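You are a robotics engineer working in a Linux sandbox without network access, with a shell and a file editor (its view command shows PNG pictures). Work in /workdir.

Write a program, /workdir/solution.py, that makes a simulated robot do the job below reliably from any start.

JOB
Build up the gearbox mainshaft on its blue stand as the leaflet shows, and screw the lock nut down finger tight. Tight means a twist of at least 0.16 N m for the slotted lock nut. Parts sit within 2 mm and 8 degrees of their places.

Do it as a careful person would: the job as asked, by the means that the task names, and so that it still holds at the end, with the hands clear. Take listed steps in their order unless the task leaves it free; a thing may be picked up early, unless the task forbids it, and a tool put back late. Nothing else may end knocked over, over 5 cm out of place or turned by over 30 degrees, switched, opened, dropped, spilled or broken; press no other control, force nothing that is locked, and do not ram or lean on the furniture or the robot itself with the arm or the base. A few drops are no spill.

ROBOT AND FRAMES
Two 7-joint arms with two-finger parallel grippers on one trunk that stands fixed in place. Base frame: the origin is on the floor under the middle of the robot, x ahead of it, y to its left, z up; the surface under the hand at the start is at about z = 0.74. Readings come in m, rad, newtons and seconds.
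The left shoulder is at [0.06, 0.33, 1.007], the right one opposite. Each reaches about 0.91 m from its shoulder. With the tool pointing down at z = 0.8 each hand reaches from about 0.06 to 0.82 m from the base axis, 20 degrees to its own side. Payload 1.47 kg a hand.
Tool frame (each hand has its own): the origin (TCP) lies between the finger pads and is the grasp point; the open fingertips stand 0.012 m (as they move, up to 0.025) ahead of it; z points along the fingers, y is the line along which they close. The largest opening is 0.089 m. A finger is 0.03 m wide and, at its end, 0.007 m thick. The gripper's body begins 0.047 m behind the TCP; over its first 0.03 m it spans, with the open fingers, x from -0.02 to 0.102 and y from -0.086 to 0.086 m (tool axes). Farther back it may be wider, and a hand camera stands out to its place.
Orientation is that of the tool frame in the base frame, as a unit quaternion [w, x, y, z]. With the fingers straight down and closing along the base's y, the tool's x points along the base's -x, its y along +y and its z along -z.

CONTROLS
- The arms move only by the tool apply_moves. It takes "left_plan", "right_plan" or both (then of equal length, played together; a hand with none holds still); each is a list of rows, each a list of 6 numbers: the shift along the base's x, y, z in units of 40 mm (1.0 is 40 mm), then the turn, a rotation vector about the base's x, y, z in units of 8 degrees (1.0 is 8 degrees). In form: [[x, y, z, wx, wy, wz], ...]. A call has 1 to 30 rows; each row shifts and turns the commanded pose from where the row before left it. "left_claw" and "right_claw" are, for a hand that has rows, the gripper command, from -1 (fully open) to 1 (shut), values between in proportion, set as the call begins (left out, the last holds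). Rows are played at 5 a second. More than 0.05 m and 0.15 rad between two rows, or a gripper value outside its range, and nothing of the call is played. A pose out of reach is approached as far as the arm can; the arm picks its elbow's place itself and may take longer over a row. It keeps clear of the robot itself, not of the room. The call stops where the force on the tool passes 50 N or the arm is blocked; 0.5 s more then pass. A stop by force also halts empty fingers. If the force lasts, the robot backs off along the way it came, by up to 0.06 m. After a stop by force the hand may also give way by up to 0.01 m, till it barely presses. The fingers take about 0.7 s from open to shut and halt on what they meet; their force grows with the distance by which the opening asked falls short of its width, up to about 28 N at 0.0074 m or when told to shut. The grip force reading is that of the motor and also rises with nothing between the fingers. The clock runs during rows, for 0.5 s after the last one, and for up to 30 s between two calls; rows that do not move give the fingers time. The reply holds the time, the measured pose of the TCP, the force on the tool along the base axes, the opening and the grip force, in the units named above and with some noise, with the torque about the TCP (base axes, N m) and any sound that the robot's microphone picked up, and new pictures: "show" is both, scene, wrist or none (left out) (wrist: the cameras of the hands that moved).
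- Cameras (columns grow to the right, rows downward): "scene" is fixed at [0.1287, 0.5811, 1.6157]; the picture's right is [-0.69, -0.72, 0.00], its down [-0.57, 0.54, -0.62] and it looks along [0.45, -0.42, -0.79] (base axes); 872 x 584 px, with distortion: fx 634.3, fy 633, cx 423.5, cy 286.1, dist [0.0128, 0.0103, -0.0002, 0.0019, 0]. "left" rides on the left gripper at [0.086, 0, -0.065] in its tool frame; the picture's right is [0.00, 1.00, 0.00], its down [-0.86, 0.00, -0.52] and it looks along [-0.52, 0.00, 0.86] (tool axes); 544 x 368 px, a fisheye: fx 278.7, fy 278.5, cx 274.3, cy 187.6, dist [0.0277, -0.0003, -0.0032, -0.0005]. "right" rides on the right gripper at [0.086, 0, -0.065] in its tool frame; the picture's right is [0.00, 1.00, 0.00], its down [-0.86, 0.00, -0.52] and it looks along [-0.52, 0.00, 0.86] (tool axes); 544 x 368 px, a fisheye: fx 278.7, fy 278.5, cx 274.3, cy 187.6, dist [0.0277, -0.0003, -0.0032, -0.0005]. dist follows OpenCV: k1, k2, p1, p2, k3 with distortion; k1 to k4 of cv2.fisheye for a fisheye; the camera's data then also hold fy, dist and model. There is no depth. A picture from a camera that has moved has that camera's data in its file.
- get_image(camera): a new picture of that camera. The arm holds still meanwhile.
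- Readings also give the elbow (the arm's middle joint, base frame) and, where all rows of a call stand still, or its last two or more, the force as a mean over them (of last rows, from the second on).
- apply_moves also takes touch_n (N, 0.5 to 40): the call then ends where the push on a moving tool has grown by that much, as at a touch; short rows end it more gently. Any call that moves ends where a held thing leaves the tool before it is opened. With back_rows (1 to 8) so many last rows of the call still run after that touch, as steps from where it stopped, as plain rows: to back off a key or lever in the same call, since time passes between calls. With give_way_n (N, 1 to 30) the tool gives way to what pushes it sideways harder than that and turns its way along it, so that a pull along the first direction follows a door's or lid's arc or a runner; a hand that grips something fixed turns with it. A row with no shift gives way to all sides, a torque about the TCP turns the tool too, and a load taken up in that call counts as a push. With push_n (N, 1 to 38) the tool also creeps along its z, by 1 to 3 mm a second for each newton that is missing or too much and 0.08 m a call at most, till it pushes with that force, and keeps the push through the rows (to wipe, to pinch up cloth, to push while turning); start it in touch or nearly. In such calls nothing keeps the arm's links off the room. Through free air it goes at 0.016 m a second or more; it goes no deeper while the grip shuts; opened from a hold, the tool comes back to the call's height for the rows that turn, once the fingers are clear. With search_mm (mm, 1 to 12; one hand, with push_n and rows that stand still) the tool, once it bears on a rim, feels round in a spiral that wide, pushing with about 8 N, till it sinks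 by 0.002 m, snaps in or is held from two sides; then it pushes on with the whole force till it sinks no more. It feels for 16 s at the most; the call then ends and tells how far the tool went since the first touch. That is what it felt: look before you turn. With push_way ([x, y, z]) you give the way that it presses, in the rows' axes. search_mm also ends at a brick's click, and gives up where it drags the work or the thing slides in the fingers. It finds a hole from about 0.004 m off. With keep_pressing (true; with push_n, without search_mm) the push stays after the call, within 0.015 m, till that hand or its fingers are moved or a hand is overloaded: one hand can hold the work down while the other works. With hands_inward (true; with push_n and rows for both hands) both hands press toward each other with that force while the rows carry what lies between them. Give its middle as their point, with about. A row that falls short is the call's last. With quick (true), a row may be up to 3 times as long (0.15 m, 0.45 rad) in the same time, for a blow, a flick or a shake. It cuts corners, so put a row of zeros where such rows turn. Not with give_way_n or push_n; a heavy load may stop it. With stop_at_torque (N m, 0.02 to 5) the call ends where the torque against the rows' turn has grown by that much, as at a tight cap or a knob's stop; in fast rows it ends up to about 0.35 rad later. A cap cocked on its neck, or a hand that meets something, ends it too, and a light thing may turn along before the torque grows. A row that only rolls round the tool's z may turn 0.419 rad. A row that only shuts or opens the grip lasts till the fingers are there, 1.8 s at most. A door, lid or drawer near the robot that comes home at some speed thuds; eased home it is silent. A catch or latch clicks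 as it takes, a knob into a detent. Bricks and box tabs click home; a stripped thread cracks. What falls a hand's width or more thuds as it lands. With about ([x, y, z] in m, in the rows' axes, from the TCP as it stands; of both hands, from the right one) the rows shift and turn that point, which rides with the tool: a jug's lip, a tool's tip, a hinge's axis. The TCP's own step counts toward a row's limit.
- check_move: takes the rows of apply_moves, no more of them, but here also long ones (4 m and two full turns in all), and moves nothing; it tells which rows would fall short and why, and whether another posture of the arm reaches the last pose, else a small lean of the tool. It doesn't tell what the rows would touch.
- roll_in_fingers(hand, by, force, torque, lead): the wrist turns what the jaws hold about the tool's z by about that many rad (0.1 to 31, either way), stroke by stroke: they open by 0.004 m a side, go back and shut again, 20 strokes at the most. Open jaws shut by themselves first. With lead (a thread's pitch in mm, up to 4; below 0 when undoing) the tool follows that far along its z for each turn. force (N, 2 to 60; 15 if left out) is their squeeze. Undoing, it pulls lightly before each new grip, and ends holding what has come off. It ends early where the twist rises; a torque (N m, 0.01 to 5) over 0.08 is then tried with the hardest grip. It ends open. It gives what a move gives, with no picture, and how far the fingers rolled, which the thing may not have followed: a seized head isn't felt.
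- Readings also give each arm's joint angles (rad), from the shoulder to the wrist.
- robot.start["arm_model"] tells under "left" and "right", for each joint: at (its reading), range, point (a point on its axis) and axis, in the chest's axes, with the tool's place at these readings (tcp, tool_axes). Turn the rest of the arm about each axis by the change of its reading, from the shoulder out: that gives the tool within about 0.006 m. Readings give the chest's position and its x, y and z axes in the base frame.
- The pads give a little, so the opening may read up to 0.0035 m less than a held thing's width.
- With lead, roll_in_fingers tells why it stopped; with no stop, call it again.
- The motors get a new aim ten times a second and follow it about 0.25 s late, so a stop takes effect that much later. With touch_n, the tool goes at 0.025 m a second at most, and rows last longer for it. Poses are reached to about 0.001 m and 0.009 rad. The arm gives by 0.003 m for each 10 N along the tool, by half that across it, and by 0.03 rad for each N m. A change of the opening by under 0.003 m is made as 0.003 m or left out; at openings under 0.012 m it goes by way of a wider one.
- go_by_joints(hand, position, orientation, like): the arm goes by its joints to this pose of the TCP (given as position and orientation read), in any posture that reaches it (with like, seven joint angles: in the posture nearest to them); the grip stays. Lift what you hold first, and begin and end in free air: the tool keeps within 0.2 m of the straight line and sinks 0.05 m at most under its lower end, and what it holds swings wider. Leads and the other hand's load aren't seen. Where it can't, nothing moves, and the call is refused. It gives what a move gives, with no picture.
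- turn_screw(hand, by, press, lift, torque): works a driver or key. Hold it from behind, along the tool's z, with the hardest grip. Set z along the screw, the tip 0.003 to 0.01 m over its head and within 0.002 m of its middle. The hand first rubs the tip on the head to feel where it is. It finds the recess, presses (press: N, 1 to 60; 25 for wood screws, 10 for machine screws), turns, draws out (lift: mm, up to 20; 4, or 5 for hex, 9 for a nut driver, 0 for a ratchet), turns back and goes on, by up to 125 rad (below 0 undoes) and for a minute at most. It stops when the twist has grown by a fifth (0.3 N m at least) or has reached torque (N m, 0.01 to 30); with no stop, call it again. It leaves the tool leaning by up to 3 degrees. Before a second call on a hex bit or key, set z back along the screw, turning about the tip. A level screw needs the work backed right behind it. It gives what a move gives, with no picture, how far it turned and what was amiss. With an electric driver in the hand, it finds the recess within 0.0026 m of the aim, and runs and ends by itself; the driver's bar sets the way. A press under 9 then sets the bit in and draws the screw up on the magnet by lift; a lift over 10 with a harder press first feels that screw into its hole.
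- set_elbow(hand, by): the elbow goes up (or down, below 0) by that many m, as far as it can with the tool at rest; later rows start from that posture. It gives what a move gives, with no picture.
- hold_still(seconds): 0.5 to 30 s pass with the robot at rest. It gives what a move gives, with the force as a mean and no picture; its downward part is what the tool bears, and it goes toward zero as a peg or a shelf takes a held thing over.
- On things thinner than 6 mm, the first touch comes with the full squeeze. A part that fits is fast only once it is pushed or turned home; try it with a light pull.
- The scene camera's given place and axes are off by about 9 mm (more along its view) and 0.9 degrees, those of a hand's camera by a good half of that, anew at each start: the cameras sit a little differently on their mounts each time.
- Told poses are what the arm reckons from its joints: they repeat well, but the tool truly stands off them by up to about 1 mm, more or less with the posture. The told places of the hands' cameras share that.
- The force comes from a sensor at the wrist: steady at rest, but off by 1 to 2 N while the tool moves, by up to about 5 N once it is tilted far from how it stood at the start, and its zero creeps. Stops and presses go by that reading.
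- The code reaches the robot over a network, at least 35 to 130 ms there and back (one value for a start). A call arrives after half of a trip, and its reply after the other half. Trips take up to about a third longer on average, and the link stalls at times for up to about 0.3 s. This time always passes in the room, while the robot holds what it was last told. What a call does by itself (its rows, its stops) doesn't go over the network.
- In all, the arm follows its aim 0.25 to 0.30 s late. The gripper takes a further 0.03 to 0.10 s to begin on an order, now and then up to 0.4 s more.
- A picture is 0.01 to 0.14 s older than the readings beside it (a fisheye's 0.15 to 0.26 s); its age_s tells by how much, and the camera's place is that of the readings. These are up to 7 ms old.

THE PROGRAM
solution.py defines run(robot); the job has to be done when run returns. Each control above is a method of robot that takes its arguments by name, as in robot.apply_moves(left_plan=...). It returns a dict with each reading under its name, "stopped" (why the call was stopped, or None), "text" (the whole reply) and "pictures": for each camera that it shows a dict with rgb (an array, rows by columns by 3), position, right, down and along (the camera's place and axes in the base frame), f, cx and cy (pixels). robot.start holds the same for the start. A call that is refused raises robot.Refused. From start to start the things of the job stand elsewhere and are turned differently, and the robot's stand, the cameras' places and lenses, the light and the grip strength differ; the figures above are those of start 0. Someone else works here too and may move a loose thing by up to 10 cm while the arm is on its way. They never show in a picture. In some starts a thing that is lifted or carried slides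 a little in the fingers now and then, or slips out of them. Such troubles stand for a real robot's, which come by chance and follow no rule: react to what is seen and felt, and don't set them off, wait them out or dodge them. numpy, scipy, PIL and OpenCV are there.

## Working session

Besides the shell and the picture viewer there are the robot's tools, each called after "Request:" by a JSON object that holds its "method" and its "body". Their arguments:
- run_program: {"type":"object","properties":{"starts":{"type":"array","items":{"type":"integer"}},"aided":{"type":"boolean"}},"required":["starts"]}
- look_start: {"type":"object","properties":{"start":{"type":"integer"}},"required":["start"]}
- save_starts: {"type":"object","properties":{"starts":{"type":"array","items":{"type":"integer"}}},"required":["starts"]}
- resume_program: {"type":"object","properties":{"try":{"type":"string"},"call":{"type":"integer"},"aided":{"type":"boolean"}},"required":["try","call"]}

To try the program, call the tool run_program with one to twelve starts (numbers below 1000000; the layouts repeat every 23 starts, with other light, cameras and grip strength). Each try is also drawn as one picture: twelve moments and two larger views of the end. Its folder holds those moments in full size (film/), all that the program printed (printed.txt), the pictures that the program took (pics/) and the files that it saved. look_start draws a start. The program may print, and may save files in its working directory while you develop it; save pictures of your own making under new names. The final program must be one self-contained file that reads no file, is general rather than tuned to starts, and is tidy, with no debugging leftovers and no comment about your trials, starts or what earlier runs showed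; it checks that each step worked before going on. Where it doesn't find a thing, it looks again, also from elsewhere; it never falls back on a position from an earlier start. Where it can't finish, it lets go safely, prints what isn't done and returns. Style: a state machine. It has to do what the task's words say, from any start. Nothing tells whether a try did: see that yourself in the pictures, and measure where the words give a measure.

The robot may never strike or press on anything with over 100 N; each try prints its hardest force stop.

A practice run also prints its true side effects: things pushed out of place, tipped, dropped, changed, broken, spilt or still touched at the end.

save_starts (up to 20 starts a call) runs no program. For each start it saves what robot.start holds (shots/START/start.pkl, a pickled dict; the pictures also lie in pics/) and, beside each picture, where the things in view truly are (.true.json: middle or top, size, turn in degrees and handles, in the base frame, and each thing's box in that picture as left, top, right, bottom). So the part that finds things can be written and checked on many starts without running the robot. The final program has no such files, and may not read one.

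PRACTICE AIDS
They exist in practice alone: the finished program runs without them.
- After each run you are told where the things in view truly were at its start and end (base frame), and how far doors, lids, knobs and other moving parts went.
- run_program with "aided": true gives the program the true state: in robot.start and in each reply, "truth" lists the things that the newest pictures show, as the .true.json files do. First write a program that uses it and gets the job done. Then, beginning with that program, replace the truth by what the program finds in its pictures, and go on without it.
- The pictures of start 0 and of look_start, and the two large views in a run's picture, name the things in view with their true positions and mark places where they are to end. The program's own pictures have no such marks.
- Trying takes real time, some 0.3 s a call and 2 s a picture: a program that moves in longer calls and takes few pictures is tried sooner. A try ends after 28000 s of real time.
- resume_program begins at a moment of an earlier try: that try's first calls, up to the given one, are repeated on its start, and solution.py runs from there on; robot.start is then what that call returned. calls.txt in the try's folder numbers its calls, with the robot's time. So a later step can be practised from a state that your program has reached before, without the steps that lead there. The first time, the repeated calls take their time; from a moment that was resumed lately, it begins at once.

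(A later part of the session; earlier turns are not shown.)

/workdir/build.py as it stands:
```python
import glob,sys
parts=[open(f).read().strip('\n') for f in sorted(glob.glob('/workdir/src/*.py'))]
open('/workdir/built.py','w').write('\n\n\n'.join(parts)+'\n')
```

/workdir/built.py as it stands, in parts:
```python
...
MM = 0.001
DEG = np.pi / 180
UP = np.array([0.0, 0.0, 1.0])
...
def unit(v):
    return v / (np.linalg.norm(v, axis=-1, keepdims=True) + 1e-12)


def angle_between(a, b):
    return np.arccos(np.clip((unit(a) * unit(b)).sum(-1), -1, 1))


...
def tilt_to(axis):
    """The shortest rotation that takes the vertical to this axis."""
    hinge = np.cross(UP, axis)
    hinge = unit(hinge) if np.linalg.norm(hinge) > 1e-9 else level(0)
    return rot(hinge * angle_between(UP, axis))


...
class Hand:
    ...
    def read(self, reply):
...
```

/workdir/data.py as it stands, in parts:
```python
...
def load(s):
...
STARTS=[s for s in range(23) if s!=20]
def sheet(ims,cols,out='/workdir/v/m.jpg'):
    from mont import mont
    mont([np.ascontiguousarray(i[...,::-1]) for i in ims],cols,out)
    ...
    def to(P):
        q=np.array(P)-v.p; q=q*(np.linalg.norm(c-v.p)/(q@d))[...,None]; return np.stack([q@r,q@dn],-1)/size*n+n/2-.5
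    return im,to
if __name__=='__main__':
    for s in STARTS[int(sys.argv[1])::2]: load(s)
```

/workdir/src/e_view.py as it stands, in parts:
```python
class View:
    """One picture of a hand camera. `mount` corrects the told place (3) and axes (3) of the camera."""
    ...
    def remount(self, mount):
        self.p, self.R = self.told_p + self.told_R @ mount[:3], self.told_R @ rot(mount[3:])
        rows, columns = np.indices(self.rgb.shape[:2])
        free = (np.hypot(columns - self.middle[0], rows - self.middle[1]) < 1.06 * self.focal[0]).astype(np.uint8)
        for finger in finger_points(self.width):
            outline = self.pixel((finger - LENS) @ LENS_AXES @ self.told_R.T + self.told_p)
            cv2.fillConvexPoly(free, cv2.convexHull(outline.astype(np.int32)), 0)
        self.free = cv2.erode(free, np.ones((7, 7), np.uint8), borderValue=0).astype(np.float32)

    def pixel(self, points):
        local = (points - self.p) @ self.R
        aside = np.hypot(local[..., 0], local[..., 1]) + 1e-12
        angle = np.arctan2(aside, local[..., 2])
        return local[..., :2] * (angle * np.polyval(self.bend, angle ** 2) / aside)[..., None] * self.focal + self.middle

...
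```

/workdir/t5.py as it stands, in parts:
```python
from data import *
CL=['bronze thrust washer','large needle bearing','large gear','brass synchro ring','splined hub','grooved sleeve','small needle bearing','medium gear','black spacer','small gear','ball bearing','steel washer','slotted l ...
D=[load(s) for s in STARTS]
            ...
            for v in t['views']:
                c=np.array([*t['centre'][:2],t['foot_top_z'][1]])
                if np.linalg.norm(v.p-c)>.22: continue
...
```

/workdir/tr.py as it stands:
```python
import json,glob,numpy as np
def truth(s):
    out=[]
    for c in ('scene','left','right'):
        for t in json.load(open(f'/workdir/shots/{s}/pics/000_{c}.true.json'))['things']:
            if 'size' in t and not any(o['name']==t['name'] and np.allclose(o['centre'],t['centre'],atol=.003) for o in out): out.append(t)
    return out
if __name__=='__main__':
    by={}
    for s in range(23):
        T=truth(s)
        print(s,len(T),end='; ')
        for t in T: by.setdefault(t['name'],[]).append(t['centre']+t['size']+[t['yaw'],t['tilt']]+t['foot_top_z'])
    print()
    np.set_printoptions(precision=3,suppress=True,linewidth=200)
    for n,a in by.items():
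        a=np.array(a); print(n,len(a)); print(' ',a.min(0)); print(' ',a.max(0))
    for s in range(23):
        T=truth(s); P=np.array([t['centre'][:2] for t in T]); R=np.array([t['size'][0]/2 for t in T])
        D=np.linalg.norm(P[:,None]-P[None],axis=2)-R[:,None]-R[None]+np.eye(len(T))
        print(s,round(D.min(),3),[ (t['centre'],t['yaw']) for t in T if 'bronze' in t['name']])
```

View /workdir/v/m.jpg

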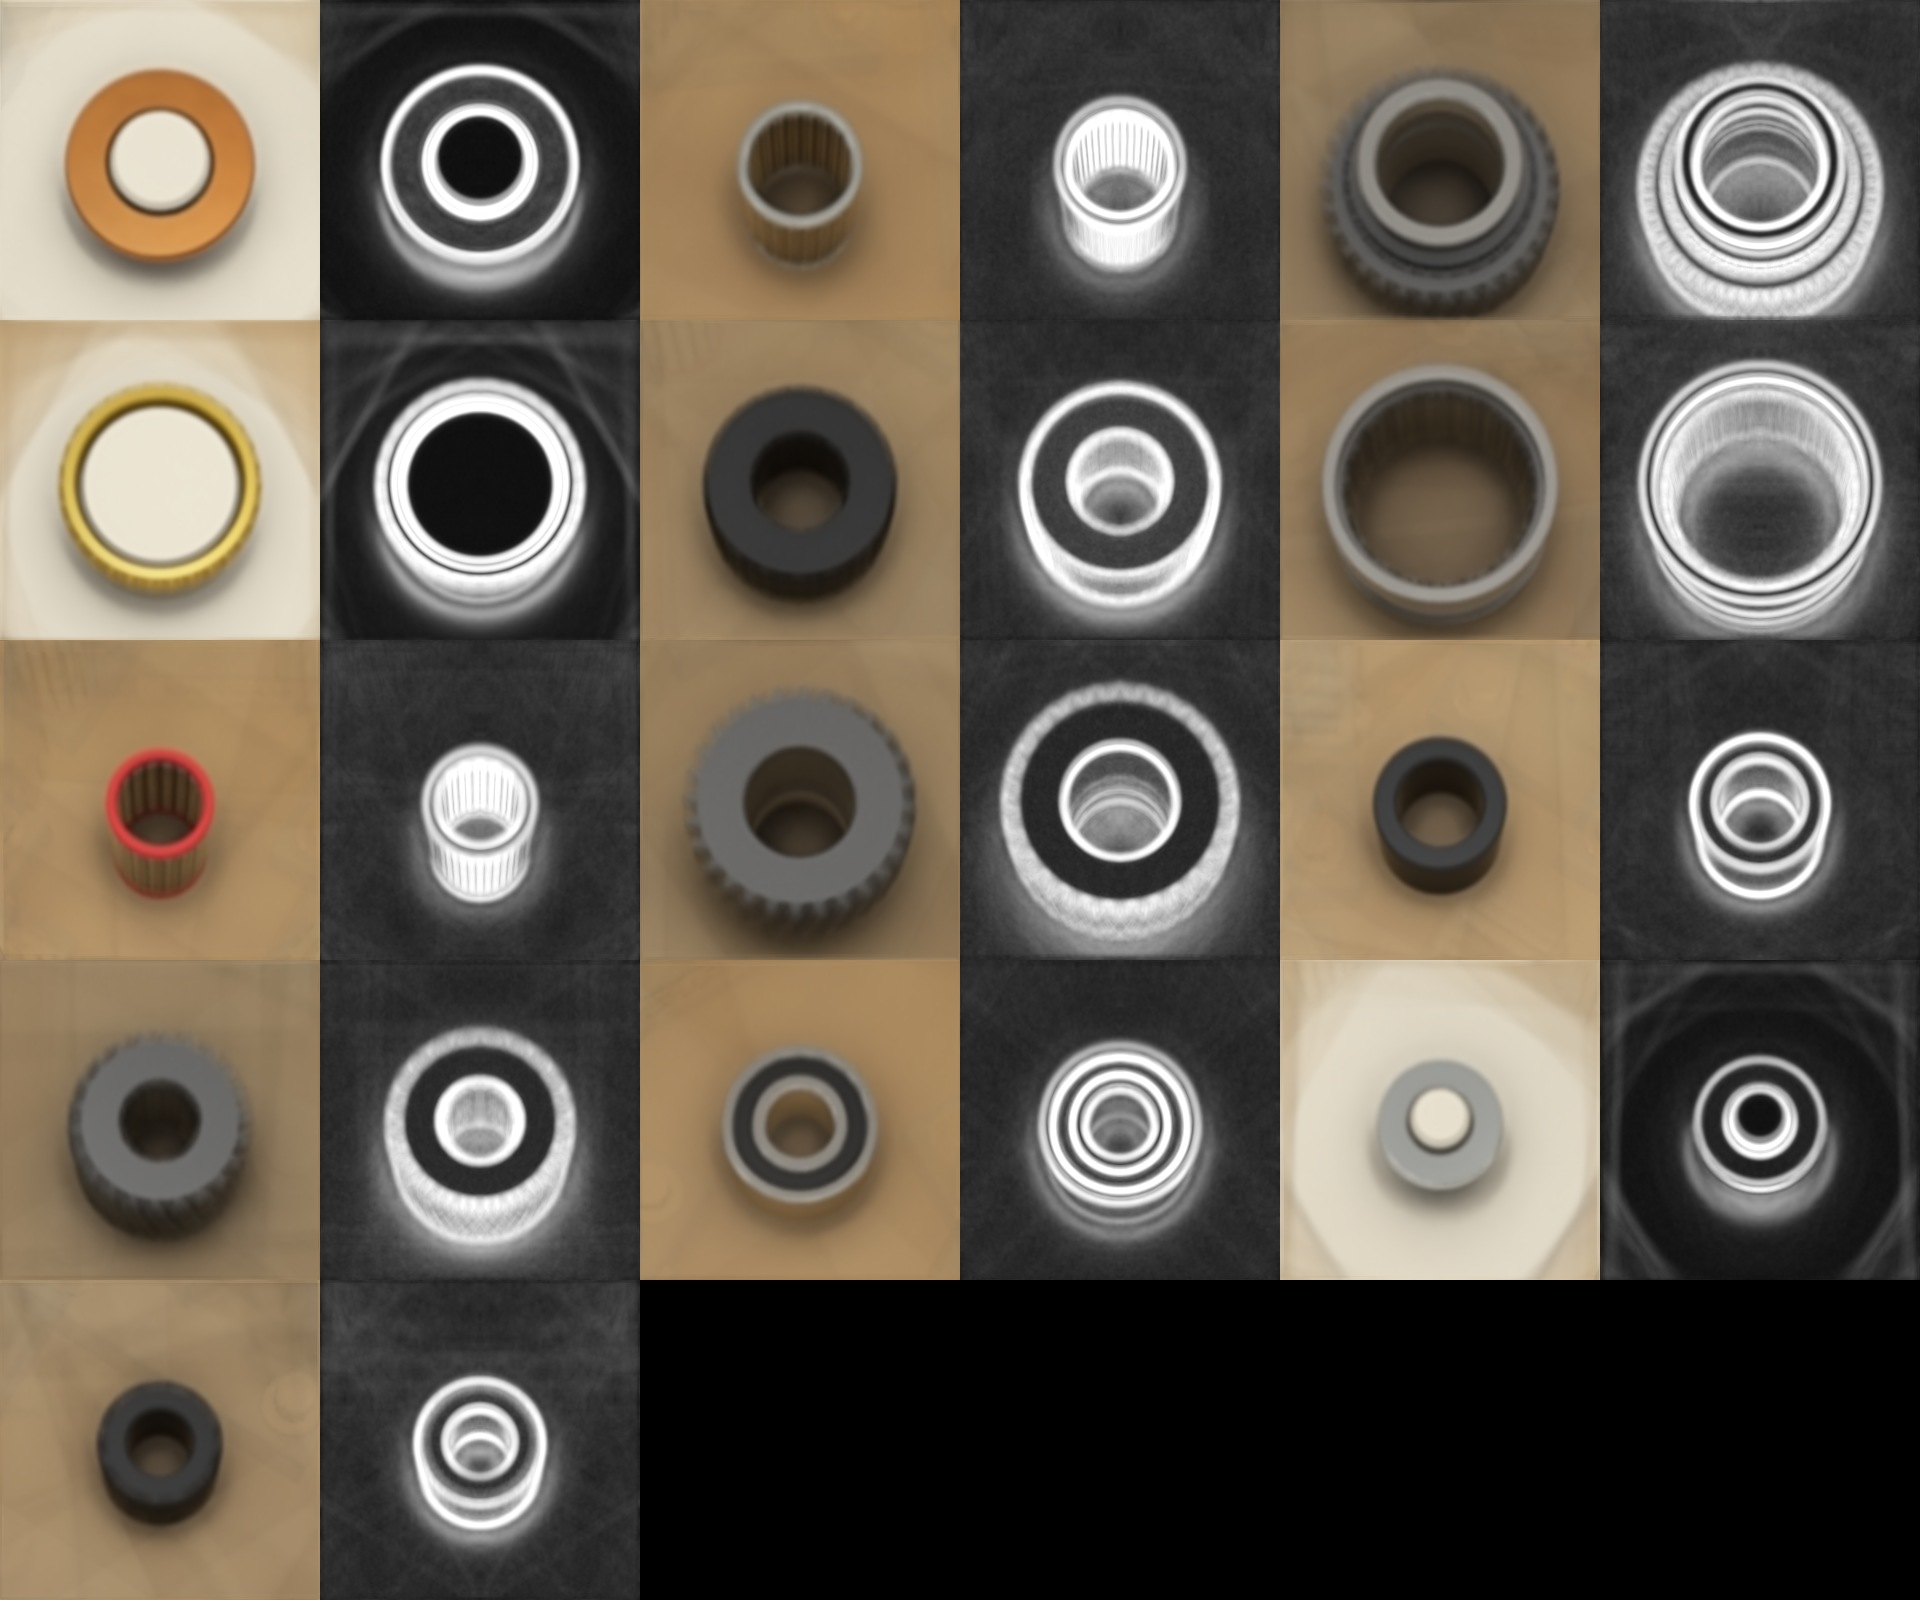

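```bash
cd /workdir; export OMP_NUM_THREADS=1; cat > src/f_fit.py <<'E'
@dataclass(eq=False)
class Kind:
    """A body of revolution. Sizes are given in mm and kept in m."""
    name: str
    diameter: float
    bore: float
    height: float
    rims: tuple             # radii of the circles on the top face; the first two enclose a plain ring
    colour: tuple           # of that ring, as in View.tones
    skirts: tuple = ()      # radius and depth of lower circles that show on the near side
    waist: float = 0.0      # height from which it has its full diameter

    def __post_init__(self):
        self.diameter, self.bore, self.height, self.waist = MM * np.array(
            [self.diameter, self.bore, self.height, self.waist])
        self.rims, self.skirts = MM * np.array(self.rims), MM * np.array(self.skirts).reshape(-1, 2)
        self.edges, self.tangents, self.lengths = self.outline()

    def outline(self):
        """Short runs of edge points, for an eye on the side of +x and the top face at z = 0."""
        runs = []
        arcs = [(r, 0, 8, np.pi) for r in self.rims] + [(r, depth, 4, 1.35) for r, depth in self.skirts]
        for radius, depth, count, half in arcs:
            turn = (np.arange(count * RUN) + 0.5) / (count * RUN) * 2 * half - half
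            ring = np.stack([np.cos(turn), np.sin(turn), 0 * turn], 1)
            runs += [(points * radius - UP * depth, np.cross(UP, points), 2 * half * radius / count)
                     for points in ring.reshape(count, RUN, 3)]
        for side in (-1, 1) if len(self.skirts) == 1 else ():
            radius, depth = self.skirts[0]
            runs.append((np.linspace([0, side * radius, -0.1 * depth], [0, side * radius, -0.9 * depth], RUN),
                         np.tile(UP, (RUN, 1)), depth))
        edges, tangents, lengths = (np.array(column, np.float32) for column in zip(*runs))
        return edges.reshape(-1, 3).T, tangents.reshape(-1, 3).T, lengths


RUN = 4
STEEL, BLACK = (-0.3, 0.7, 0), (-1.2, 0.7, 0)
BRONZE_WASHER = Kind("bronze thrust washer", 48, 26, 3, (13.3, 23.8), (0, -.5, 0))
LARGE_NEEDLES = Kind("large needle bearing", 32, 25.5, 26, (12.7, 15.5), STEEL, [(15.6, 26)])
LARGE_GEAR = Kind("large gear", 65, 32, 26, (16, 20.5), STEEL, [(26, 6), (31, 9), (31, 26)])
SYNCHRO_RING = Kind("brass synchro ring", 52, 43, 6, (21.4, 25.2), (0, -.5, .3))
HUB = Kind("splined hub", 50, 25, 16, (11.9, 24), BLACK, [(24.3, 16)])
SLEEVE = Kind("grooved sleeve", 60, 52, 21, (26.4, 29.5), STEEL, [(29.7, 21)])
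SMALL_NEEDLES = Kind("small needle bearing", 28, 21.5, 24, (10.5, 13.5), (0, -.5, -.3), [(13.6, 24)])
MEDIUM_GEAR = Kind("medium gear", 59, 28, 24, (14, 28), STEEL, [(28.3, 15)], waist=9)
SPACER = Kind("black spacer", 34, 22, 15, (11.1, 16.7), BLACK, [(16.8, 15)])
SMALL_GEAR = Kind("small gear", 47, 21, 18, (9.7, 22), STEEL, [(22.3, 18)])
BEARING = Kind("ball bearing", 40, 17, 12, (11.9, 16.6, 8.5, 19.5), BLACK, [(19.8, 12)])
STEEL_WASHER = Kind("steel washer", 32, 17, 2, (8.6, 15.6), STEEL)
NUT = Kind("slotted lock nut", 32, 16, 12, (8.4, 15.6), BLACK, [(15.8, 12)])
KINDS = [BRONZE_WASHER, LARGE_NEEDLES, LARGE_GEAR, SYNCHRO_RING, HUB, SLEEVE, SMALL_NEEDLES, MEDIUM_GEAR, SPACER,
         SMALL_GEAR, BEARING, STEEL_WASHER, NUT]
PAR = dict(c0=0.25, region=1.0, edge=1.0, cw=2.0, base=0.3)


class Crops:
    """Small undistorted pictures of one place, cut from several views, to fit parts to."""
    SIZE = 192

    def __init__(self, views, place, span=0.11):
        self.eyes = np.array([view.p for view in views])
        ticks = (np.arange(self.SIZE) - self.SIZE / 2) * span / self.SIZE
        lenses, tiles = [], []
        for view in views:
            along = unit(place - view.p)
            right = unit(np.cross(view.R[:, 1], along))
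            down = np.cross(along, right)
            pixels = view.pixel(place + ticks[None, :, None] * right + ticks[:, None, None] * down)
            tiles.append(cv2.remap(view.tones, pixels.astype(np.float32), None, cv2.INTER_LINEAR))
            zoom = np.linalg.norm(place - view.p) * self.SIZE / span
            lenses.append([zoom * right + self.SIZE / 2 * along, zoom * down + self.SIZE / 2 * along, along])
        self.lenses, self.scale = np.array(lenses), self.SIZE / span
        self.sharp = np.vstack(tiles)
        self.soft = np.vstack([cv2.GaussianBlur(tile, (0, 0), 0.9 * MM * self.scale) for tile in tiles])

    def sample(self, pixels, soft):
        """Mean tones of each run of pixels, which are indexed by pose, view, coordinate and point."""
        poses, views = pixels.shape[:2]
        columns = pixels[:, :, 0].reshape(poses * views, -1)
        rows = np.clip(pixels[:, :, 1], 0, self.SIZE - 1) + self.SIZE * np.arange(views, dtype=np.float32)[:, None]
        tones = cv2.remap(self.soft if soft else self.sharp, columns, rows.reshape(columns.shape), cv2.INTER_LINEAR)
        runs = cv2.resize(tones, (tones.shape[1] // RUN, len(tones)), interpolation=cv2.INTER_AREA)
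        return runs.reshape(poses, views, -1, 4)

    def match(self, kind, middles, axes, soft=False):
        """How well the pictures show this kind at each pose, and the colour of its face there."""
        to_eye = self.eyes - middles[:, None]
        up = axes[:, None] * np.sign((to_eye * axes[:, None]).sum(-1, keepdims=True))
        aside = unit(np.cross(up, to_eye))
        frame = (self.lenses @ np.stack([np.cross(aside, up), aside, up], -1)).astype(np.float32)
        origin = (self.lenses @ (up * kind.height / 2 - to_eye)[..., None]).astype(np.float32)
        points, tangents = frame @ kind.edges + origin, frame @ kind.tangents
        pixels = points[:, :, :2] / points[:, :, 2:]
        tangents = tangents[:, :, :2] - pixels * tangents[:, :, 2:]
        normals = np.stack([-tangents[:, :, 1], tangents[:, :, 0]], 2)
        normals *= np.float32((1.4 if soft else 0.8) * MM * self.scale) / np.sqrt(
            normals[:, :, :1] ** 2 + normals[:, :, 1:] ** 2 + np.float32(1e-6))
        outer, inner = self.sample(pixels + normals, soft), self.sample(pixels - normals, soft)
        face = self.sample((pixels[..., :8 * RUN] + pixels[..., 8 * RUN:16 * RUN]) / 2, soft)
        shown = (face[..., 3:] > 0.95) + np.float32(1e-4)
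        colour = (face * shown).sum(2, keepdims=True) / shown.sum(2, keepdims=True)

        def apart(a, b):
            distance = np.sqrt(((a - b) ** 2) @ np.float32([1, PAR['cw'] ** 2, (1.5 * PAR['cw']) ** 2, 0]))
            return distance / (distance + np.float32(PAR['c0']))

        evidence = PAR['edge'] * (apart(outer, inner) - np.float32(PAR['base']))
        plain = apart(outer[:, :, :16], colour) - apart(inner[:, :, :16], colour)
        evidence[..., :16] += PAR['region'] * plain * np.repeat(np.float32([-1, 1]), 8)
        evidence *= np.minimum(outer[..., 3], inner[..., 3]) > 0.95
        return (evidence @ kind.lengths).mean(1) / kind.lengths.sum(), colour[:, :, 0, :3]

    def fit(self, kind, middle, axis, shift, tilt, prior=None, rounds=9, count=120):
        """Searches round a pose, about as far as `shift` and `tilt`; gives the best score, middle and axis."""
        random = np.random.default_rng(0)
        top, across = middle + axis * kind.height / 2, tilt_to(axis)[:, :2].T
        spread = np.array([*np.broadcast_to(shift, 3), tilt, tilt])
        mean, cover = np.zeros(5), np.diag(spread)
        for turn in range(rounds):
            trials = mean + random.standard_normal((count * (3 if turn == 0 else 1), 5)) @ cover.T
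            trials[0] = mean
            axes = unit(axis + trials[:, 3:] @ across)
            middles = top + trials[:, :3] - axes * kind.height / 2
            scores = self.match(kind, middles, axes, soft=turn < rounds / 2)[0]
            scores = scores + (prior(middles, axes) if prior else 0)
            best = np.argsort(-scores)[:count // 10]
            weights = np.log(len(best) + 1) - np.log(np.arange(len(best)) + 1)
            mean = weights @ trials[best] / weights.sum()
            cover = np.linalg.cholesky(0.8 * np.cov(trials[best].T) + 0.2 * cover @ cover.T + 1e-14 * np.eye(5))
        return scores[best[0]], middles[best[0]], axes[best[0]]
E
python3 - <<'E'
import re
s=open('/workdir/src/e_view.py').read()
s=s.replace("""        self.free = cv2.erode(free, np.ones((7, 7), np.uint8), borderValue=0).astype(np.float32)
""","""        self.free = cv2.erode(free, np.ones((7, 7), np.uint8), borderValue=0).astype(np.float32)
        red, green, blue = np.log(self.rgb + np.float32(12)).transpose(2, 0, 1)
        self.tones = np.dstack([(red + green + blue) / 3, blue - red, green - (red + blue) / 2, self.free])
""")
open('/workdir/src/e_view.py','w').write(s)
E
python3 build.py
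cat > t6.py <<'E'
from data import *
import built
K={k.name:k for k in KINDS}
def cases(starts):
    out=[]
    for s in starts:
        d=load(s)
        for t in d['parts']:
            if len(t['views'])<2 or t['tilt']>60 or (s==0 and 'small needle' in t['name']): continue
            c=np.array(t['centre']); out.append((s,t,Crops(t['views'],c+[.002,-.001,.003])))
    return out
def ev(C,verbose=True):
    rng=np.random.default_rng(1); R=[]; t0=time.process_time()
    for s,t,cr in C:
        k=K[t['name']]; c=np.array(t['centre'])
        sc,m,a=cr.fit(k,c+rng.normal(size=3)*.002,UP,.003,.18)
        R.append([KINDS.index(k),s,sc,*((m-c)*1e3),angle_between(a,UP)/DEG-t['tilt'],t['tilt']])
    R=np.array(R); bad=(np.hypot(R[:,3],R[:,4])>2.5)|(abs(R[:,5])>3)|(abs(R[:,6])>7)
    print(PAR,'bad',bad.sum(),len(R),'rms',np.sqrt((R[~bad,3:7]**2).mean(0)),'t',round((time.process_time()-t0)/len(R),3))
    if verbose:
        for i,k in enumerate(KINDS):
            r=R[(R[:,0]==i)&~bad]; print(k.name.ljust(22),'score',np.percentile(r[:,2],[0,50]).round(2),'mean',r[:,3:7].mean(0).round(1),'sd',r[:,3:7].std(0).round(1))
        print(R[bad].round(1))
if __name__=='__main__':
    C=cases(STARTS)
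    ev(C)
    for ch in (dict(region=0),dict(edge=.3),dict(c0=.5),dict(c0=.15),dict(cw=1),dict(cw=3)):
        old=dict(PAR); PAR.update(ch); ev(C,False); PAR.update(old)
E
time python3 t6.py
```

```text
{'c0': 0.25, 'region': 1.0, 'edge': 1.0, 'cw': 2.0, 'base': 0.3} bad 78 285 rms [0.676 0.794 1.561 3.045] t 0.013
bronze thrust washer   score [0.67 0.82] mean [ 0.  -0.3 -1.6  2. ] sd [0.5 0.5 0.7 0.8]
large needle bearing   score [0.38 0.7 ] mean [-0.3 -0.5 -1.7  3.7] sd [0.7 0.8 0.8 2. ]
large gear             score [0.35 0.46] mean [ 0.1 -0.6 -1.5  1.7] sd [0.7 0.7 0.8 1.9]
brass synchro ring     score [0.66 0.78] mean [ 0.1 -0.9 -1.6  2.6] sd [0.6 0.6 0.6 1.1]
splined hub            score [0.45 0.55] mean [ 0.3 -0.2 -1.5  4.2] sd [0.8 0.8 1.  1.2]
grooved sleeve         score [0.38 0.61] mean [ 0.2 -0.3 -0.9  0.8] sd [0.8 0.5 0.5 0.5]
small needle bearing   score [0.67 0.79] mean [ 0.  -0.2 -1.8  0.7] sd [0.5 0.6 0.6 0.4]
medium gear            score [0.32 0.47] mean [ 0.4 -0.6 -1.8  4.2] sd [0.7 1.1 0.5 1.6]
black spacer           score [0.58 0.65] mean [-0.  -0.3 -0.7  1.7] sd [0.8 0.6 0.8 1.1]
small gear             score [0.32 0.43] mean [ 0.1 -0.2 -0.9  4.7] sd [0.5 0.7 1.2 1.2]
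ball bearing           score [0.44 0.55] mean [ 0.1 -0.4 -1.4  1.7] sd [0.6 0.6 0.7 1. ]
steel washer           score [0.25 0.55] mean [-0.  -0.3 -0.7  3.4] sd [0.5 0.5 0.6 1. ]
slotted lock nut       score [0.52 0.58] mean [-0.1 -0.2 -1.3  2.9] sd [0.7 0.8 0.5 1.4]
[[ 3.   0.   0.7  0.3  1.2 -4.6  5.5  0. ]
 [ 3.   0.   0.8 -0.6  0.5 -4.   3.6  0. ]
 [ 7.   0.   0.5 -0.4 -1.2 -0.9  8.2  0. ]
 [ 9.   0.   0.5 -0.1 -0.4 -3.2  6.6  0. ]
 [12.   0.   0.6 -0.7  0.7 -0.4 10.5  0. ]
 [ 3.   1.   0.8 -0.3 -0.2 -3.8  5.6  0. ]
 [ 3.   1.   0.7 -0.4 -0.  -4.   6.6  0. ]
 [ 7.   1.   0.3 -1.3  1.  -0.3  7.7  0. ]
 [ 9.   1.   0.5 -2.   0.4 -0.   9.1  0. ]
 [ 3.   2.   0.7 -0.1  0.1 -2.3  7.4  0. ]
 [ 9.   2.   0.4 -1.4  0.4  0.8 10.3  0. ]
 [ 3.   3.   0.8 -0.7  1.3 -4.6  2.8  0. ]
 [ 3.   3.   0.7 -0.2  1.1 -5.2  5.3  0. ]
 [ 3.   4.   0.6 -0.3 -0.  -4.9  3.6  0. ]
 [ 3.   4.   0.7 -0.6  0.4 -5.   4.   0. ]
 [ 9.   4.   0.5 -0.6  0.2 -0.9  9.3  0. ]
 [ 3.   5.   0.8 -0.6  1.6 -3.8  1.7  0. ]
 [ 3.   5.   0.7 -0.3  1.2 -4.9  4.   0. ]
 [ 9.   5.   0.5 -0.  -0.7 -2.3  7.6  0. ]
 [ 3.   6.   0.9  0.5  0.3 -3.2  2.2  0. ]
 [ 1.   7.   0.6  0.7  2.2 -1.4  7.3 17. ]
 [ 3.   7.   0.8  1.1  0.4 -4.5  2.9  0. ]
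 [ 5.   7.   0.5 -1.8 -0.3 -4.4 -0.3 13. ]
 [ 3.   7.   0.7  0.1  0.3 -4.7  3.8  0. ]
 [ 8.   7.   0.7 -0.8 -0.1 -3.2  3.9  0. ]
 [ 9.   7.   0.5 -0.2 -1.4 -2.5  9.1  0. ]
 [ 1.   8.   0.7 -0.8  0.3 -3.   2.6  0. ]
 [ 3.   8.   0.7 -0.4  1.  -4.4  2.6  0. ]
 [ 3.   8.   0.8 -0.1  0.4 -4.2  5.3  0. ]
 [ 7.   8.   0.5  1.7  0.3 -0.9  8.4  0. ]
 [ 7.   9.   0.5  1.5 -1.  -0.4  7.   0. ]
 [ 8.   9.   0.6 -0.4 -0.9 -3.9  2.2  0. ]
 [ 9.   9.   0.4  0.4  0.6  0.6  8.3  0. ]
 [ 3.  10.   0.8  0.9  0.9 -3.6  3.7  0. ]
 [ 9.  10.   0.5 -0.1 -0.5 -1.2 10.8  0. ]
 [ 3.  11.   0.7 -0.6  0.8 -4.9  4.1  0. ]
 [ 3.  11.   0.7 -0.4  0.3 -4.9  5.5  0. ]
 [ 7.  11.   0.3 -0.3  0.4 -0.4  7.8  0. ]
 [ 9.  11.   0.4 -1.3 -0.7 -3.5  8.8  0. ]
 [ 3.  12.   0.8  0.1  0.9 -3.5  2.7  0. ]
 [ 3.  12.   0.9 -0.2  0.6 -4.   3.7  0. ]
 [ 7.  12.   0.5  1.7  0.5 -1.3  8.2  3. ]
 [ 9.  12.   0.4  1.9  0.8 -0.  11.   0. ]
 [12.  12.   0.7  0.8  0.8 -3.   2.4  0. ]
 [ 3.  13.   0.8  0.4 -0.9 -4.1  4.9  0. ]
 [ 4.  13.   0.5 -0.2  1.  -3.9  5.1  0. ]
 [ 3.  13.   0.8 -0.3 -0.2 -5.1  3.2  0. ]
 [ 9.  13.   0.5 -0.5 -0.2 -2.8 11.1  0. ]
 [ 0.  14.   0.8  0.6 -0.2 -3.8  1.4  0. ]
 [ 3.  14.   0.7  0.3 -0.  -4.1  6.2  0. ]
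 [ 3.  14.   0.8  0.9  0.1 -5.4  2.4  0. ]
 [ 6.  14.   0.8 -0.1 -0.1 -3.2  0.5  0. ]
 [ 8.  14.   0.6  0.7 -0.9 -3.2  3.5  0. ]
 [ 9.  14.   0.5  0.4 -1.2 -3.9  8.4  0. ]
 [12.  14.   0.6 -0.  -0.6 -4.   4.7  0. ]
 [ 3.  15.   0.8 -0.2  0.4 -4.7  3.6  0. ]
 [ 4.  15.   0.6  0.2 -0.  -3.3  4.8  0. ]
 [ 5.  15.   0.3 -2.4  0.4 -3.9  3.8  0. ]
 [ 3.  15.   0.8  0.  -0.6 -3.5  5.9  0. ]
 [ 7.  15.   0.5  1.2  0.8 -1.1  7.8  0. ]
 [ 3.  16.   0.8  0.3  0.4 -4.   3.1  0. ]
 [ 9.  16.   0.4 -1.2  0.1  1.   9.6  0. ]
 [ 3.  17.   0.8  0.1  0.7 -5.   2.2  0. ]
 [ 3.  17.   0.8  0.3  0.5 -4.6  4.4  0. ]
 [ 9.  17.   0.5  1.6 -0.7 -3.2  8.9  0. ]
 [ 3.  18.   0.7  0.1 -0.4 -4.   1.1  0. ]
 [ 3.  18.   0.7  0.7 -0.8 -4.6  4.8  0. ]
 [ 3.  19.   0.7 -0.8  0.5 -4.   1.7  0. ]
 [ 3.  19.   0.7 -0.9  0.8 -3.6  3.   0. ]
 [ 3.  21.   0.8  0.1  0.4 -3.9  3.6  0. ]
 [ 3.  21.   0.8 -0.9 -0.5 -3.4  1.8  0. ]
 [ 7.  21.   0.5 -1.6 -2.  -0.2 10.2  0. ]
 [ 9.  21.   0.3  0.3 -1.1 -0.3  7.4  0. ]
 [ 3.  22.   0.8 -0.8 -0.1 -4.7  2.7  0. ]
 [ 3.  22.   0.8 -1.  -0.8 -5.1  9.2  0. ]
 [ 7.  22.   0.4  0.2 -1.7 -2.3  7.1  0. ]
 [ 9.  22.   0.3 -2.1  0.4 -1.  12.2  0. ]
 [10.  22.   0.5 -0.1 -0.1 -3.2  1.5  0. ]]
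{'c0': 0.25, 'region': 0, 'edge': 1.0, 'cw': 2.0, 'base': 0.3} bad 64 285 rms [0.674 0.721 1.489 3.061] t 0.012
{'c0': 0.25, 'region': 1.0, 'edge': 0.3, 'cw': 2.0, 'base': 0.3} bad 88 285 rms [0.705 0.821 1.648 3.184] t 0.012
{'c0': 0.5, 'region': 1.0, 'edge': 1.0, 'cw': 2.0, 'base': 0.3} bad 69 285 rms [0.677 0.753 1.585 2.878] t 0.012
{'c0': 0.15, 'region': 1.0, 'edge': 1.0, 'cw': 2.0, 'base': 0.3} bad 78 285 rms [0.693 0.79  1.632 3.294] t 0.012
{'c0': 0.25, 'region': 1.0, 'edge': 1.0, 'cw': 1, 'base': 0.3} bad 54 285 rms [0.654 0.804 1.544 3.07 ] t 0.012
{'c0': 0.25, 'region': 1.0, 'edge': 1.0, 'cw': 3, 'base': 0.3} bad 86 285 rms [0.683 0.811 1.626 3.034] t 0.013
real	0m36.559s
user	0m34.218s
sys	0m2.252s
```

```bash
cd /workdir; export OMP_NUM_THREADS=1; cat > t7.py <<'E'
from t6 import *
for s in STARTS:
    d=load(s); P=d['P']; z=P[:,2]; m=(abs(z-.74)<.005)
    e=[]
    for t in d['parts']:
        if t['tilt']<1 and len(t['views'])==2 and t['name'] in('bronze thrust washer','ball bearing','black spacer','small needle bearing','large gear','steel washer'):
            c=np.array(t['centre']); r=Crops(t['views'],c).fit(K[t['name']],c,UP,.002,1e-4); r2=Crops([v for v in d['survey'] if np.linalg.norm(v.p-c)<.45],c).fit(K[t['name']],c,UP,.002,1e-4); e.append(np.r_[r[1]-c,r2[1]-c]*1e3)
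    print(s,m.sum(),round((np.median(z[m])-.74)*1e3,1),np.median(e,0).round(1),(d['mount'][:3]*1e3).round(1))
E
python3 t7.py
```

```text
0 240 0.8 [ 0.3  0.2 -1.   0.1  0.2 -1.4] [ 6.7 -4.6 -6.4]
1 235 1.1 [-0.1 -0.5 -1.1 -0.3 -0.3 -2. ] [ 0.2  2.3 -6.4]
2 146 1.6 [ 0.4  0.  -0.5  0.6  0.1 -1.5] [-7.2  6.7 -2.9]
3 255 0.2 [-0.6  0.1 -1.1 -0.3  0.4 -1.2] [-3.5  4.  -7.7]
4 315 0.0 [-0.2 -0.4 -1.4  0.3 -0.2 -2.1] [-3.8  7.3  4.7]
5 279 0.3 [-0.6  0.7 -0.6 -0.1  0.9 -0.9] [ 0.1 -4.5  5.9]
6 226 1.4 [ 0.3 -0.7 -1.1  0.4 -0.4 -1.8] [-4.6 -4.5 -2.8]
7 313 0.1 [ 0.1 -0.3 -2.5 -0.1 -0.  -2.7] [ 3.9 -3.   1.5]
8 319 -0.2 [ 0.3  0.  -0.8  0.4  0.  -2.8] [ 5.8  3.3 -8. ]
9 275 0.4 [ 0.2 -0.9 -0.8 -0.2 -0.6 -1. ] [4.5 8.  0.4]
10 304 0.9 [-0.   0.1 -0.9  0.8  0.1 -2.2] [-0.8  5.7 10.6]
11 238 0.1 [-0.4 -0.8 -1.  -0.2 -0.7 -1.6] [ 0.6  2.3 -2.1]
12 205 1.1 [ 0.8  0.2 -2.   1.1 -0.  -2.4] [ 2.  -2.4 15.5]
13 384 -0.9 [ 0.2 -0.8 -2.4  0.4 -0.5 -3.2] [-2.4 -3.1  2.2]
14 337 0.2 [ 0.5 -0.3 -2.7  0.4 -0.6 -2.9] [ 0.8 -4.2  3.9]
15 291 0.7 [-0.  -0.4 -1.9 -0.3 -0.3 -2.2] [-1.2 -1.   1.1]
16 155 1.2 [ 0.2 -1.  -0.7  0.6 -0.7 -2.1] [3.  0.5 4.6]
17 316 -0.0 [ 0.4 -0.4 -1.7  0.8 -0.2 -2.7] [ 3.2 -1.3 10.2]
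18 282 -0.1 [ 0.4 -1.  -2.2  0.9 -0.6 -2.2] [ 0.9  3.6 -6.6]
19 322 0.1 [-0.5 -0.4 -0.3 -0.5  0.3 -1.2] [ 4.2 -3.4 -4.2]
21 338 -0.0 [-0.8 -0.6 -1.4 -0.3 -0.5 -1.4] [-0.1 -1.   4.4]
22 318 -0.2 [-0.1 -0.5 -2.1  0.1  0.1 -3.4] [-0.8  3.8  1.1]
```

```bash
cd /workdir; export OMP_NUM_THREADS=1; cat > t8.py <<'E'
from t6 import *
# evidence maps over (radius, depth) for far, side and near arcs at true poses
C=[]
for s in STARTS:
    d=load(s); z=d['P'][:,2]; dz=np.median(z[abs(z-.74)<.005])-.74
    for t in d['parts']:
        if t['tilt']>.5 or len(t['views'])<1 or (s==0 and 'small needle' in t['name']): continue
        k=K[t['name']]; c=np.array(t['centre']); f=t['foot_top_z'][0]; c[2]=f+k.height/2+dz-.0004
        C.append((k,c,t['views']))
ims=[]
rs=np.arange(6,35,.25)*MM; ds=np.arange(-5,28,.25)*MM
for k in KINDS:
    M=[]
    for kk,c,vs in C:
        if kk is not k: continue
        if len(vs)==2:
            _,m,_=Crops(vs,c).fit(k,c,UP,[.001,.001,.002],1e-4); 
            mean_dir=np.mean([unit(v.p-c)/unit(v.p-c)[2] for v in vs],0); c=m-mean_dir*(m[2]-c[2])
        for v in vs:
            u=unit((v.p-c)*[1,1,0]); w=np.cross(UP,u); ph=(np.arange(48)+.5)/48*2*np.pi-np.pi
            ring=np.cos(ph)[:,None]*u+np.sin(ph)[:,None]*w
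            def smp(dr):
                uv=v.pixel(c+UP*k.height/2+(rs[None,:,None,None]+dr)*ring-ds[:,None,None,None]*UP).astype(np.float32)
                return cv2.remap(v.tones,uv.reshape(len(ds),-1,2),None,1).reshape(len(ds),len(rs),12,4,4).mean(3)
            dd=np.linalg.norm((smp(.0008)-smp(-.0008))*[1,1.3,2,0],axis=-1); e=dd/(dd+.4)
            M.append(np.stack([e.mean(2),e[...,3:9].mean(2)]))
    M=np.mean(M,0); out=[]
    for m in M:
        pk=np.argwhere((m==ndimage.maximum_filter(m,7))&(m>.2)); out.append([(round(rs[j]*1e3,1),round(ds[i]*1e3,1),round(float(m[i,j]),2)) for i,j in sorted(pk.tolist(),key=lambda q:-m[q[0],q[1]])[:6]])
        ims.append(cv2.resize(cv2.applyColorMap(np.clip(m*400,0,255).astype(np.uint8),cv2.COLORMAP_TURBO)[...,::-1],None,fx=2,fy=2))
    print(k.name); print('  all ',str(out[0]).replace('np.float64','')); print('  near',str(out[1]).replace('np.float64',''))
sheet(ims,8)
E
time python3 t8.py
```

```text
bronze thrust washer
  all  [((12.5), (0.0), 0.7), ((23.8), (1.8), 0.65), ((20.2), (13.0), 0.4), ((6.0), (16.8), 0.29)]
  near [((12.5), (-0.2), 0.7), ((23.8), (2.0), 0.64)]
large needle bearing
  all  [((12.8), (1.5), 0.63), ((14.2), (5.0), 0.55), ((16.0), (1.2), 0.53), ((14.2), (-2.0), 0.51), ((9.8), (15.0), 0.43), ((8.2), (-5.0), 0.43)]
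  near [((13.0), (1.0), 0.63), ((15.8), (2.3), 0.57), ((15.5), (-4.8), 0.54), ((12.0), (10.2), 0.54), ((13.0), (27.8), 0.41), ((14.5), (24.0), 0.39)]
large gear
  all  [((16.0), (1.5), 0.54), ((21.0), (1.2), 0.47), ((18.0), (8.2), 0.42), ((18.8), (6.5), 0.41), ((18.0), (-3.8), 0.4), ((31.8), (11.8), 0.36)]
  near [((16.2), (1.0), 0.59), ((20.8), (1.8), 0.54), ((14.8), (14.8), 0.45), ((32.8), (22.5), 0.37), ((32.0), (11.0), 0.37), ((31.5), (5.5), 0.35)]
brass synchro ring
  all  [((20.2), (1.0), 0.63), ((24.0), (6.5), 0.56), ((25.2), (2.5), 0.55)]
  near [((20.5), (0.2), 0.59), ((25.0), (2.8), 0.57)]
splined hub
  all  [((23.8), (0.8), 0.52), ((12.0), (0.8), 0.5), ((8.8), (9.0), 0.37), ((23.8), (18.0), 0.36), ((19.5), (27.8), 0.32), ((15.2), (21.2), 0.3)]
  near [((24.8), (12.8), 0.54), ((24.2), (-1.5), 0.53), ((12.2), (0.2), 0.46), ((7.8), (-5.0), 0.23), ((6.2), (-5.0), 0.23), ((28.2), (14.0), 0.21)]
grooved sleeve
  all  [((26.0), (1.0), 0.49), ((29.8), (1.2), 0.48), ((24.8), (4.2), 0.47), ((29.0), (5.0), 0.43), ((27.2), (-2.5), 0.42), ((27.2), (8.2), 0.4)]
  near [((25.0), (4.0), 0.51), ((29.8), (1.5), 0.51), ((29.8), (8.2), 0.43), ((29.8), (7.2), 0.43), ((28.5), (-5.0), 0.42), ((30.2), (14.5), 0.42)]
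small needle bearing
  all  [((10.5), (1.2), 0.68), ((13.8), (1.8), 0.67), ((11.5), (-2.0), 0.63), ((12.5), (5.2), 0.62), ((6.0), (-5.0), 0.56), ((7.0), (15.8), 0.52)]
  near [((10.5), (1.0), 0.7), ((13.5), (2.5), 0.68), ((13.0), (-5.0), 0.63), ((8.8), (11.8), 0.57), ((6.0), (-4.5), 0.5), ((13.5), (24.8), 0.5)]
medium gear
  all  [((13.8), (1.0), 0.55), ((28.8), (2.0), 0.37), ((26.8), (-1.5), 0.37), ((9.8), (10.2), 0.33), ((8.0), (13.2), 0.32), ((6.5), (16.2), 0.27)]
  near [((14.0), (0.5), 0.55), ((28.2), (-5.0), 0.38), ((29.0), (0.2), 0.38), ((26.8), (7.2), 0.36), ((29.0), (11.0), 0.3), ((28.0), (14.0), 0.29)]
black spacer
  all  [((16.8), (1.2), 0.58), ((11.0), (1.0), 0.53), ((17.2), (12.8), 0.46), ((14.5), (20.8), 0.44), ((13.2), (-4.2), 0.42), ((7.8), (8.5), 0.42)]
  near [((16.5), (15.2), 0.56), ((16.8), (0.8), 0.56), ((11.0), (1.0), 0.51), ((6.0), (25.0), 0.33)]
small gear
  all  [((9.8), (0.2), 0.54), ((20.5), (-0.8), 0.36), ((6.0), (8.5), 0.36), ((22.8), (1.5), 0.36), ((25.2), (8.0), 0.32), ((22.0), (20.2), 0.31)]
  near [((9.8), (0.0), 0.54), ((20.2), (-0.2), 0.39), ((21.8), (-3.5), 0.39), ((23.5), (14.8), 0.38), ((22.8), (17.8), 0.38), ((22.8), (1.5), 0.36)]
ball bearing
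  all  [((12.0), (1.0), 0.6), ((16.8), (1.2), 0.59), ((8.5), (1.2), 0.56), ((18.8), (4.5), 0.52), ((10.2), (-2.8), 0.51), ((17.8), (-1.5), 0.51)]
  near [((17.0), (0.8), 0.61), ((12.0), (1.2), 0.6), ((8.8), (0.5), 0.55), ((19.8), (1.8), 0.55), ((16.5), (9.5), 0.52), ((11.2), (-5.0), 0.49)]
steel washer
  all  [((7.0), (-0.8), 0.5), ((15.8), (1.0), 0.36), ((6.2), (23.5), 0.27), ((13.0), (9.0), 0.26), ((11.0), (-5.0), 0.22), ((8.5), (27.0), 0.22)]
  near [((7.0), (-0.8), 0.57), ((6.2), (4.2), 0.49), ((8.5), (0.2), 0.49), ((15.2), (3.5), 0.39), ((6.0), (24.2), 0.29), ((9.2), (17.5), 0.29)]
slotted lock nut
  all  [((15.5), (1.0), 0.53), ((8.2), (1.0), 0.53), ((15.2), (13.0), 0.46), ((6.0), (7.0), 0.42), ((12.8), (19.2), 0.41), ((12.8), (8.8), 0.37)]
  near [((15.5), (12.0), 0.56), ((15.8), (0.8), 0.53), ((8.5), (0.8), 0.5), ((6.0), (22.2), 0.35), ((8.0), (18.5), 0.34)]
real	1m24.959s
user	1m19.202s
sys	0m8.945s
```

```bash
cd /workdir; export OMP_NUM_THREADS=1; python3 - <<'E'
s=open('/workdir/src/f_fit.py').read()
s=s.replace("""    waist: float = 0.0      # height from which it has its full diameter
""","""    waist: float = 0.0      # height from which it has its full diameter
    teeth: float = 0.0      # how deep they are
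""")
s=s.replace("""        self.diameter, self.bore, self.height, self.waist = MM * np.array(
            [self.diameter, self.bore, self.height, self.waist])""","""        self.diameter, self.bore, self.height, self.waist, self.teeth = MM * np.array(
            [self.diameter, self.bore, self.height, self.waist, self.teeth])""")
s=s.replace("""        self.edges, self.tangents, self.lengths = self.outline()
""","""        self.edges, self.tangents, self.lengths = self.outline()
        toothed = np.hypot(*self.edges[:2]) > self.diameter / 2 - self.teeth
        self.blur = np.float32(0.8 * MM + toothed * self.teeth * PAR['tb'])
""")
s=s.replace("arcs = [(r, 0, 8, np.pi) for r in self.rims]","arcs = [(r, 0.8 * MM, 8, np.pi) for r in self.rims]")
s=s.replace("np.float32((1.4 if soft else 0.8) * MM * self.scale)","(kind.blur + np.float32(0.6 * MM * soft)) * np.float32(self.scale)")
a=s.index('RUN = 4'); b=s.index('KINDS = [')
s=s[:a]+'''RUN = 4
PAR = dict(c0=0.4, region=0.5, edge=1.0, cw=1.3, base=0.25, tb=0.35)
STEEL, BLACK = (-0.3, 0.7, 0), (-1.2, 0.7, 0)
BRONZE_WASHER = Kind("bronze thrust washer", 48, 26, 3, (12.9, 23.8), (0, -.5, 0))
LARGE_NEEDLES = Kind("large needle bearing", 32, 25.5, 26, (12.8, 15.8), STEEL, [(15.6, 25.5)])
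LARGE_GEAR = Kind("large gear", 65, 32, 26, (16, 20.9), STEEL, [(26, 6), (31, 9), (31.5, 25)], teeth=4)
SYNCHRO_RING = Kind("brass synchro ring", 52, 43, 6, (20.7, 25.2), (0, -.5, .3), teeth=2)
HUB = Kind("splined hub", 50, 25, 16, (12, 24), BLACK, [(24.3, 15.5)], teeth=2)
SLEEVE = Kind("grooved sleeve", 60, 52, 21, (26.1, 29.7), STEEL, [(29.7, 21)])
SMALL_NEEDLES = Kind("small needle bearing", 28, 21.5, 24, (10.5, 13.7), (0, -.5, -.3), [(13.6, 24)])
MEDIUM_GEAR = Kind("medium gear", 59, 28, 24, (13.9, 27.7), STEEL, [(28.5, 15)], waist=9, teeth=4)
SPACER = Kind("black spacer", 34, 22, 15, (11, 16.8), BLACK, [(16.7, 15)])
SMALL_GEAR = Kind("small gear", 47, 21, 18, (9.8, 21.7), STEEL, [(22.7, 17)], teeth=4)
BEARING = Kind("ball bearing", 40, 17, 12, (12, 16.8, 8.5, 19.7), BLACK)
STEEL_WASHER = Kind("steel washer", 32, 17, 2, (8.2, 15.8), STEEL)
NUT = Kind("slotted lock nut", 32, 16, 12, (8.3, 15.6), BLACK, [(15.5, 12)])
'''+s[b:]
s=s.replace("PAR = dict(c0=0.25, region=1.0, edge=1.0, cw=2.0, base=0.3)\n","")
open('/workdir/src/f_fit.py','w').write(s)
s=open('t6.py').read()
s=s.replace("def cases(starts):","def cases(starts,extra=0):").replace("Crops(t['views'],","Crops(t['views']+sorted(d['survey'],key=lambda v:np.linalg.norm(v.p-c)+9*(not sees(v,c)))[:extra],")
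s=s.replace("def cases","def sees(v,c):\n    u=v.pixel(c+np.array([[.02,0,0],[-.02,0,0],[0,.02,0],[0,-.02,0]])); return (cv2.remap(v.free,u[None].astype(np.float32),None,1)>.9).all()\ndef cases",1)
a=s.index("if __name__")
s=s[:a]+'''if __name__=='__main__':
    C=cases(STARTS)
    ev(C)
    for ch in (dict(region=0),dict(region=1),dict(c0=.8),dict(cw=.8)):
        old=dict(PAR); PAR.update(ch); ev(C,False); PAR.update(old)
    C=cases(STARTS,3); ev(C)
'''
open('t6.py','w').write(s)
E
python3 build.py; time python3 t6.py
```

```text
Still running in the background as job /tmp/bash_jobs.1000/e648966c96db (pid 3423).
```

```bash
cat /tmp/bash_jobs.1000/e648966c96db/stdout | tail -50; cat /tmp/bash_jobs.1000/e648966c96db/stderr; free -m; top -bn1 | head -12
```

```text
bash: line 190:  3427 Killed                     python3 t6.py

real	13m27.197s
user	0m28.107s
sys	5m26.022s
               total        used        free      shared  buff/cache   available
Mem:            3984         234        3849          13          49        3750
Swap:              0           0           0
top - 01:44:31 up  1:32,  0 users,  load average: 3.38, 3.28, 2.10
Tasks: 79 total, 1 running, 78 sleep, 0 d-sleep, 0 stopped, 0 zombie
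%Cpu(s):  0.0 us,  0.0 sy,  0.0 ni,100.0 id,  0.0 wa,  0.0 hi,  0.0 si,  0.0 st 
MiB Mem :   3984.7 total,   3848.9 free,    234.9 used,     50.0 buff/cache     
MiB Swap:      0.0 total,      0.0 free,      0.0 used.   3749.8 avail Mem 

  PID USER      PR  NI    VIRT    RES    SHR S  %CPU  %MEM     TIME+ COMMAND
    1 root      10 -10   65720  13424  10124 S   0.0   0.3   0:19.96 process_a+
    2 root      20   0       0      0      0 S   0.0   0.0   0:00.00 kthreadd
    3 root      20   0       0      0      0 S   0.0   0.0   0:00.00 pool_work+
    4 root       0 -20       0      0      0 I   0.0   0.0   0:00.00 kworker/R+
    5 root       0 -20       0      0      0 I   0.0   0.0   0:00.00 kworker/R+
```

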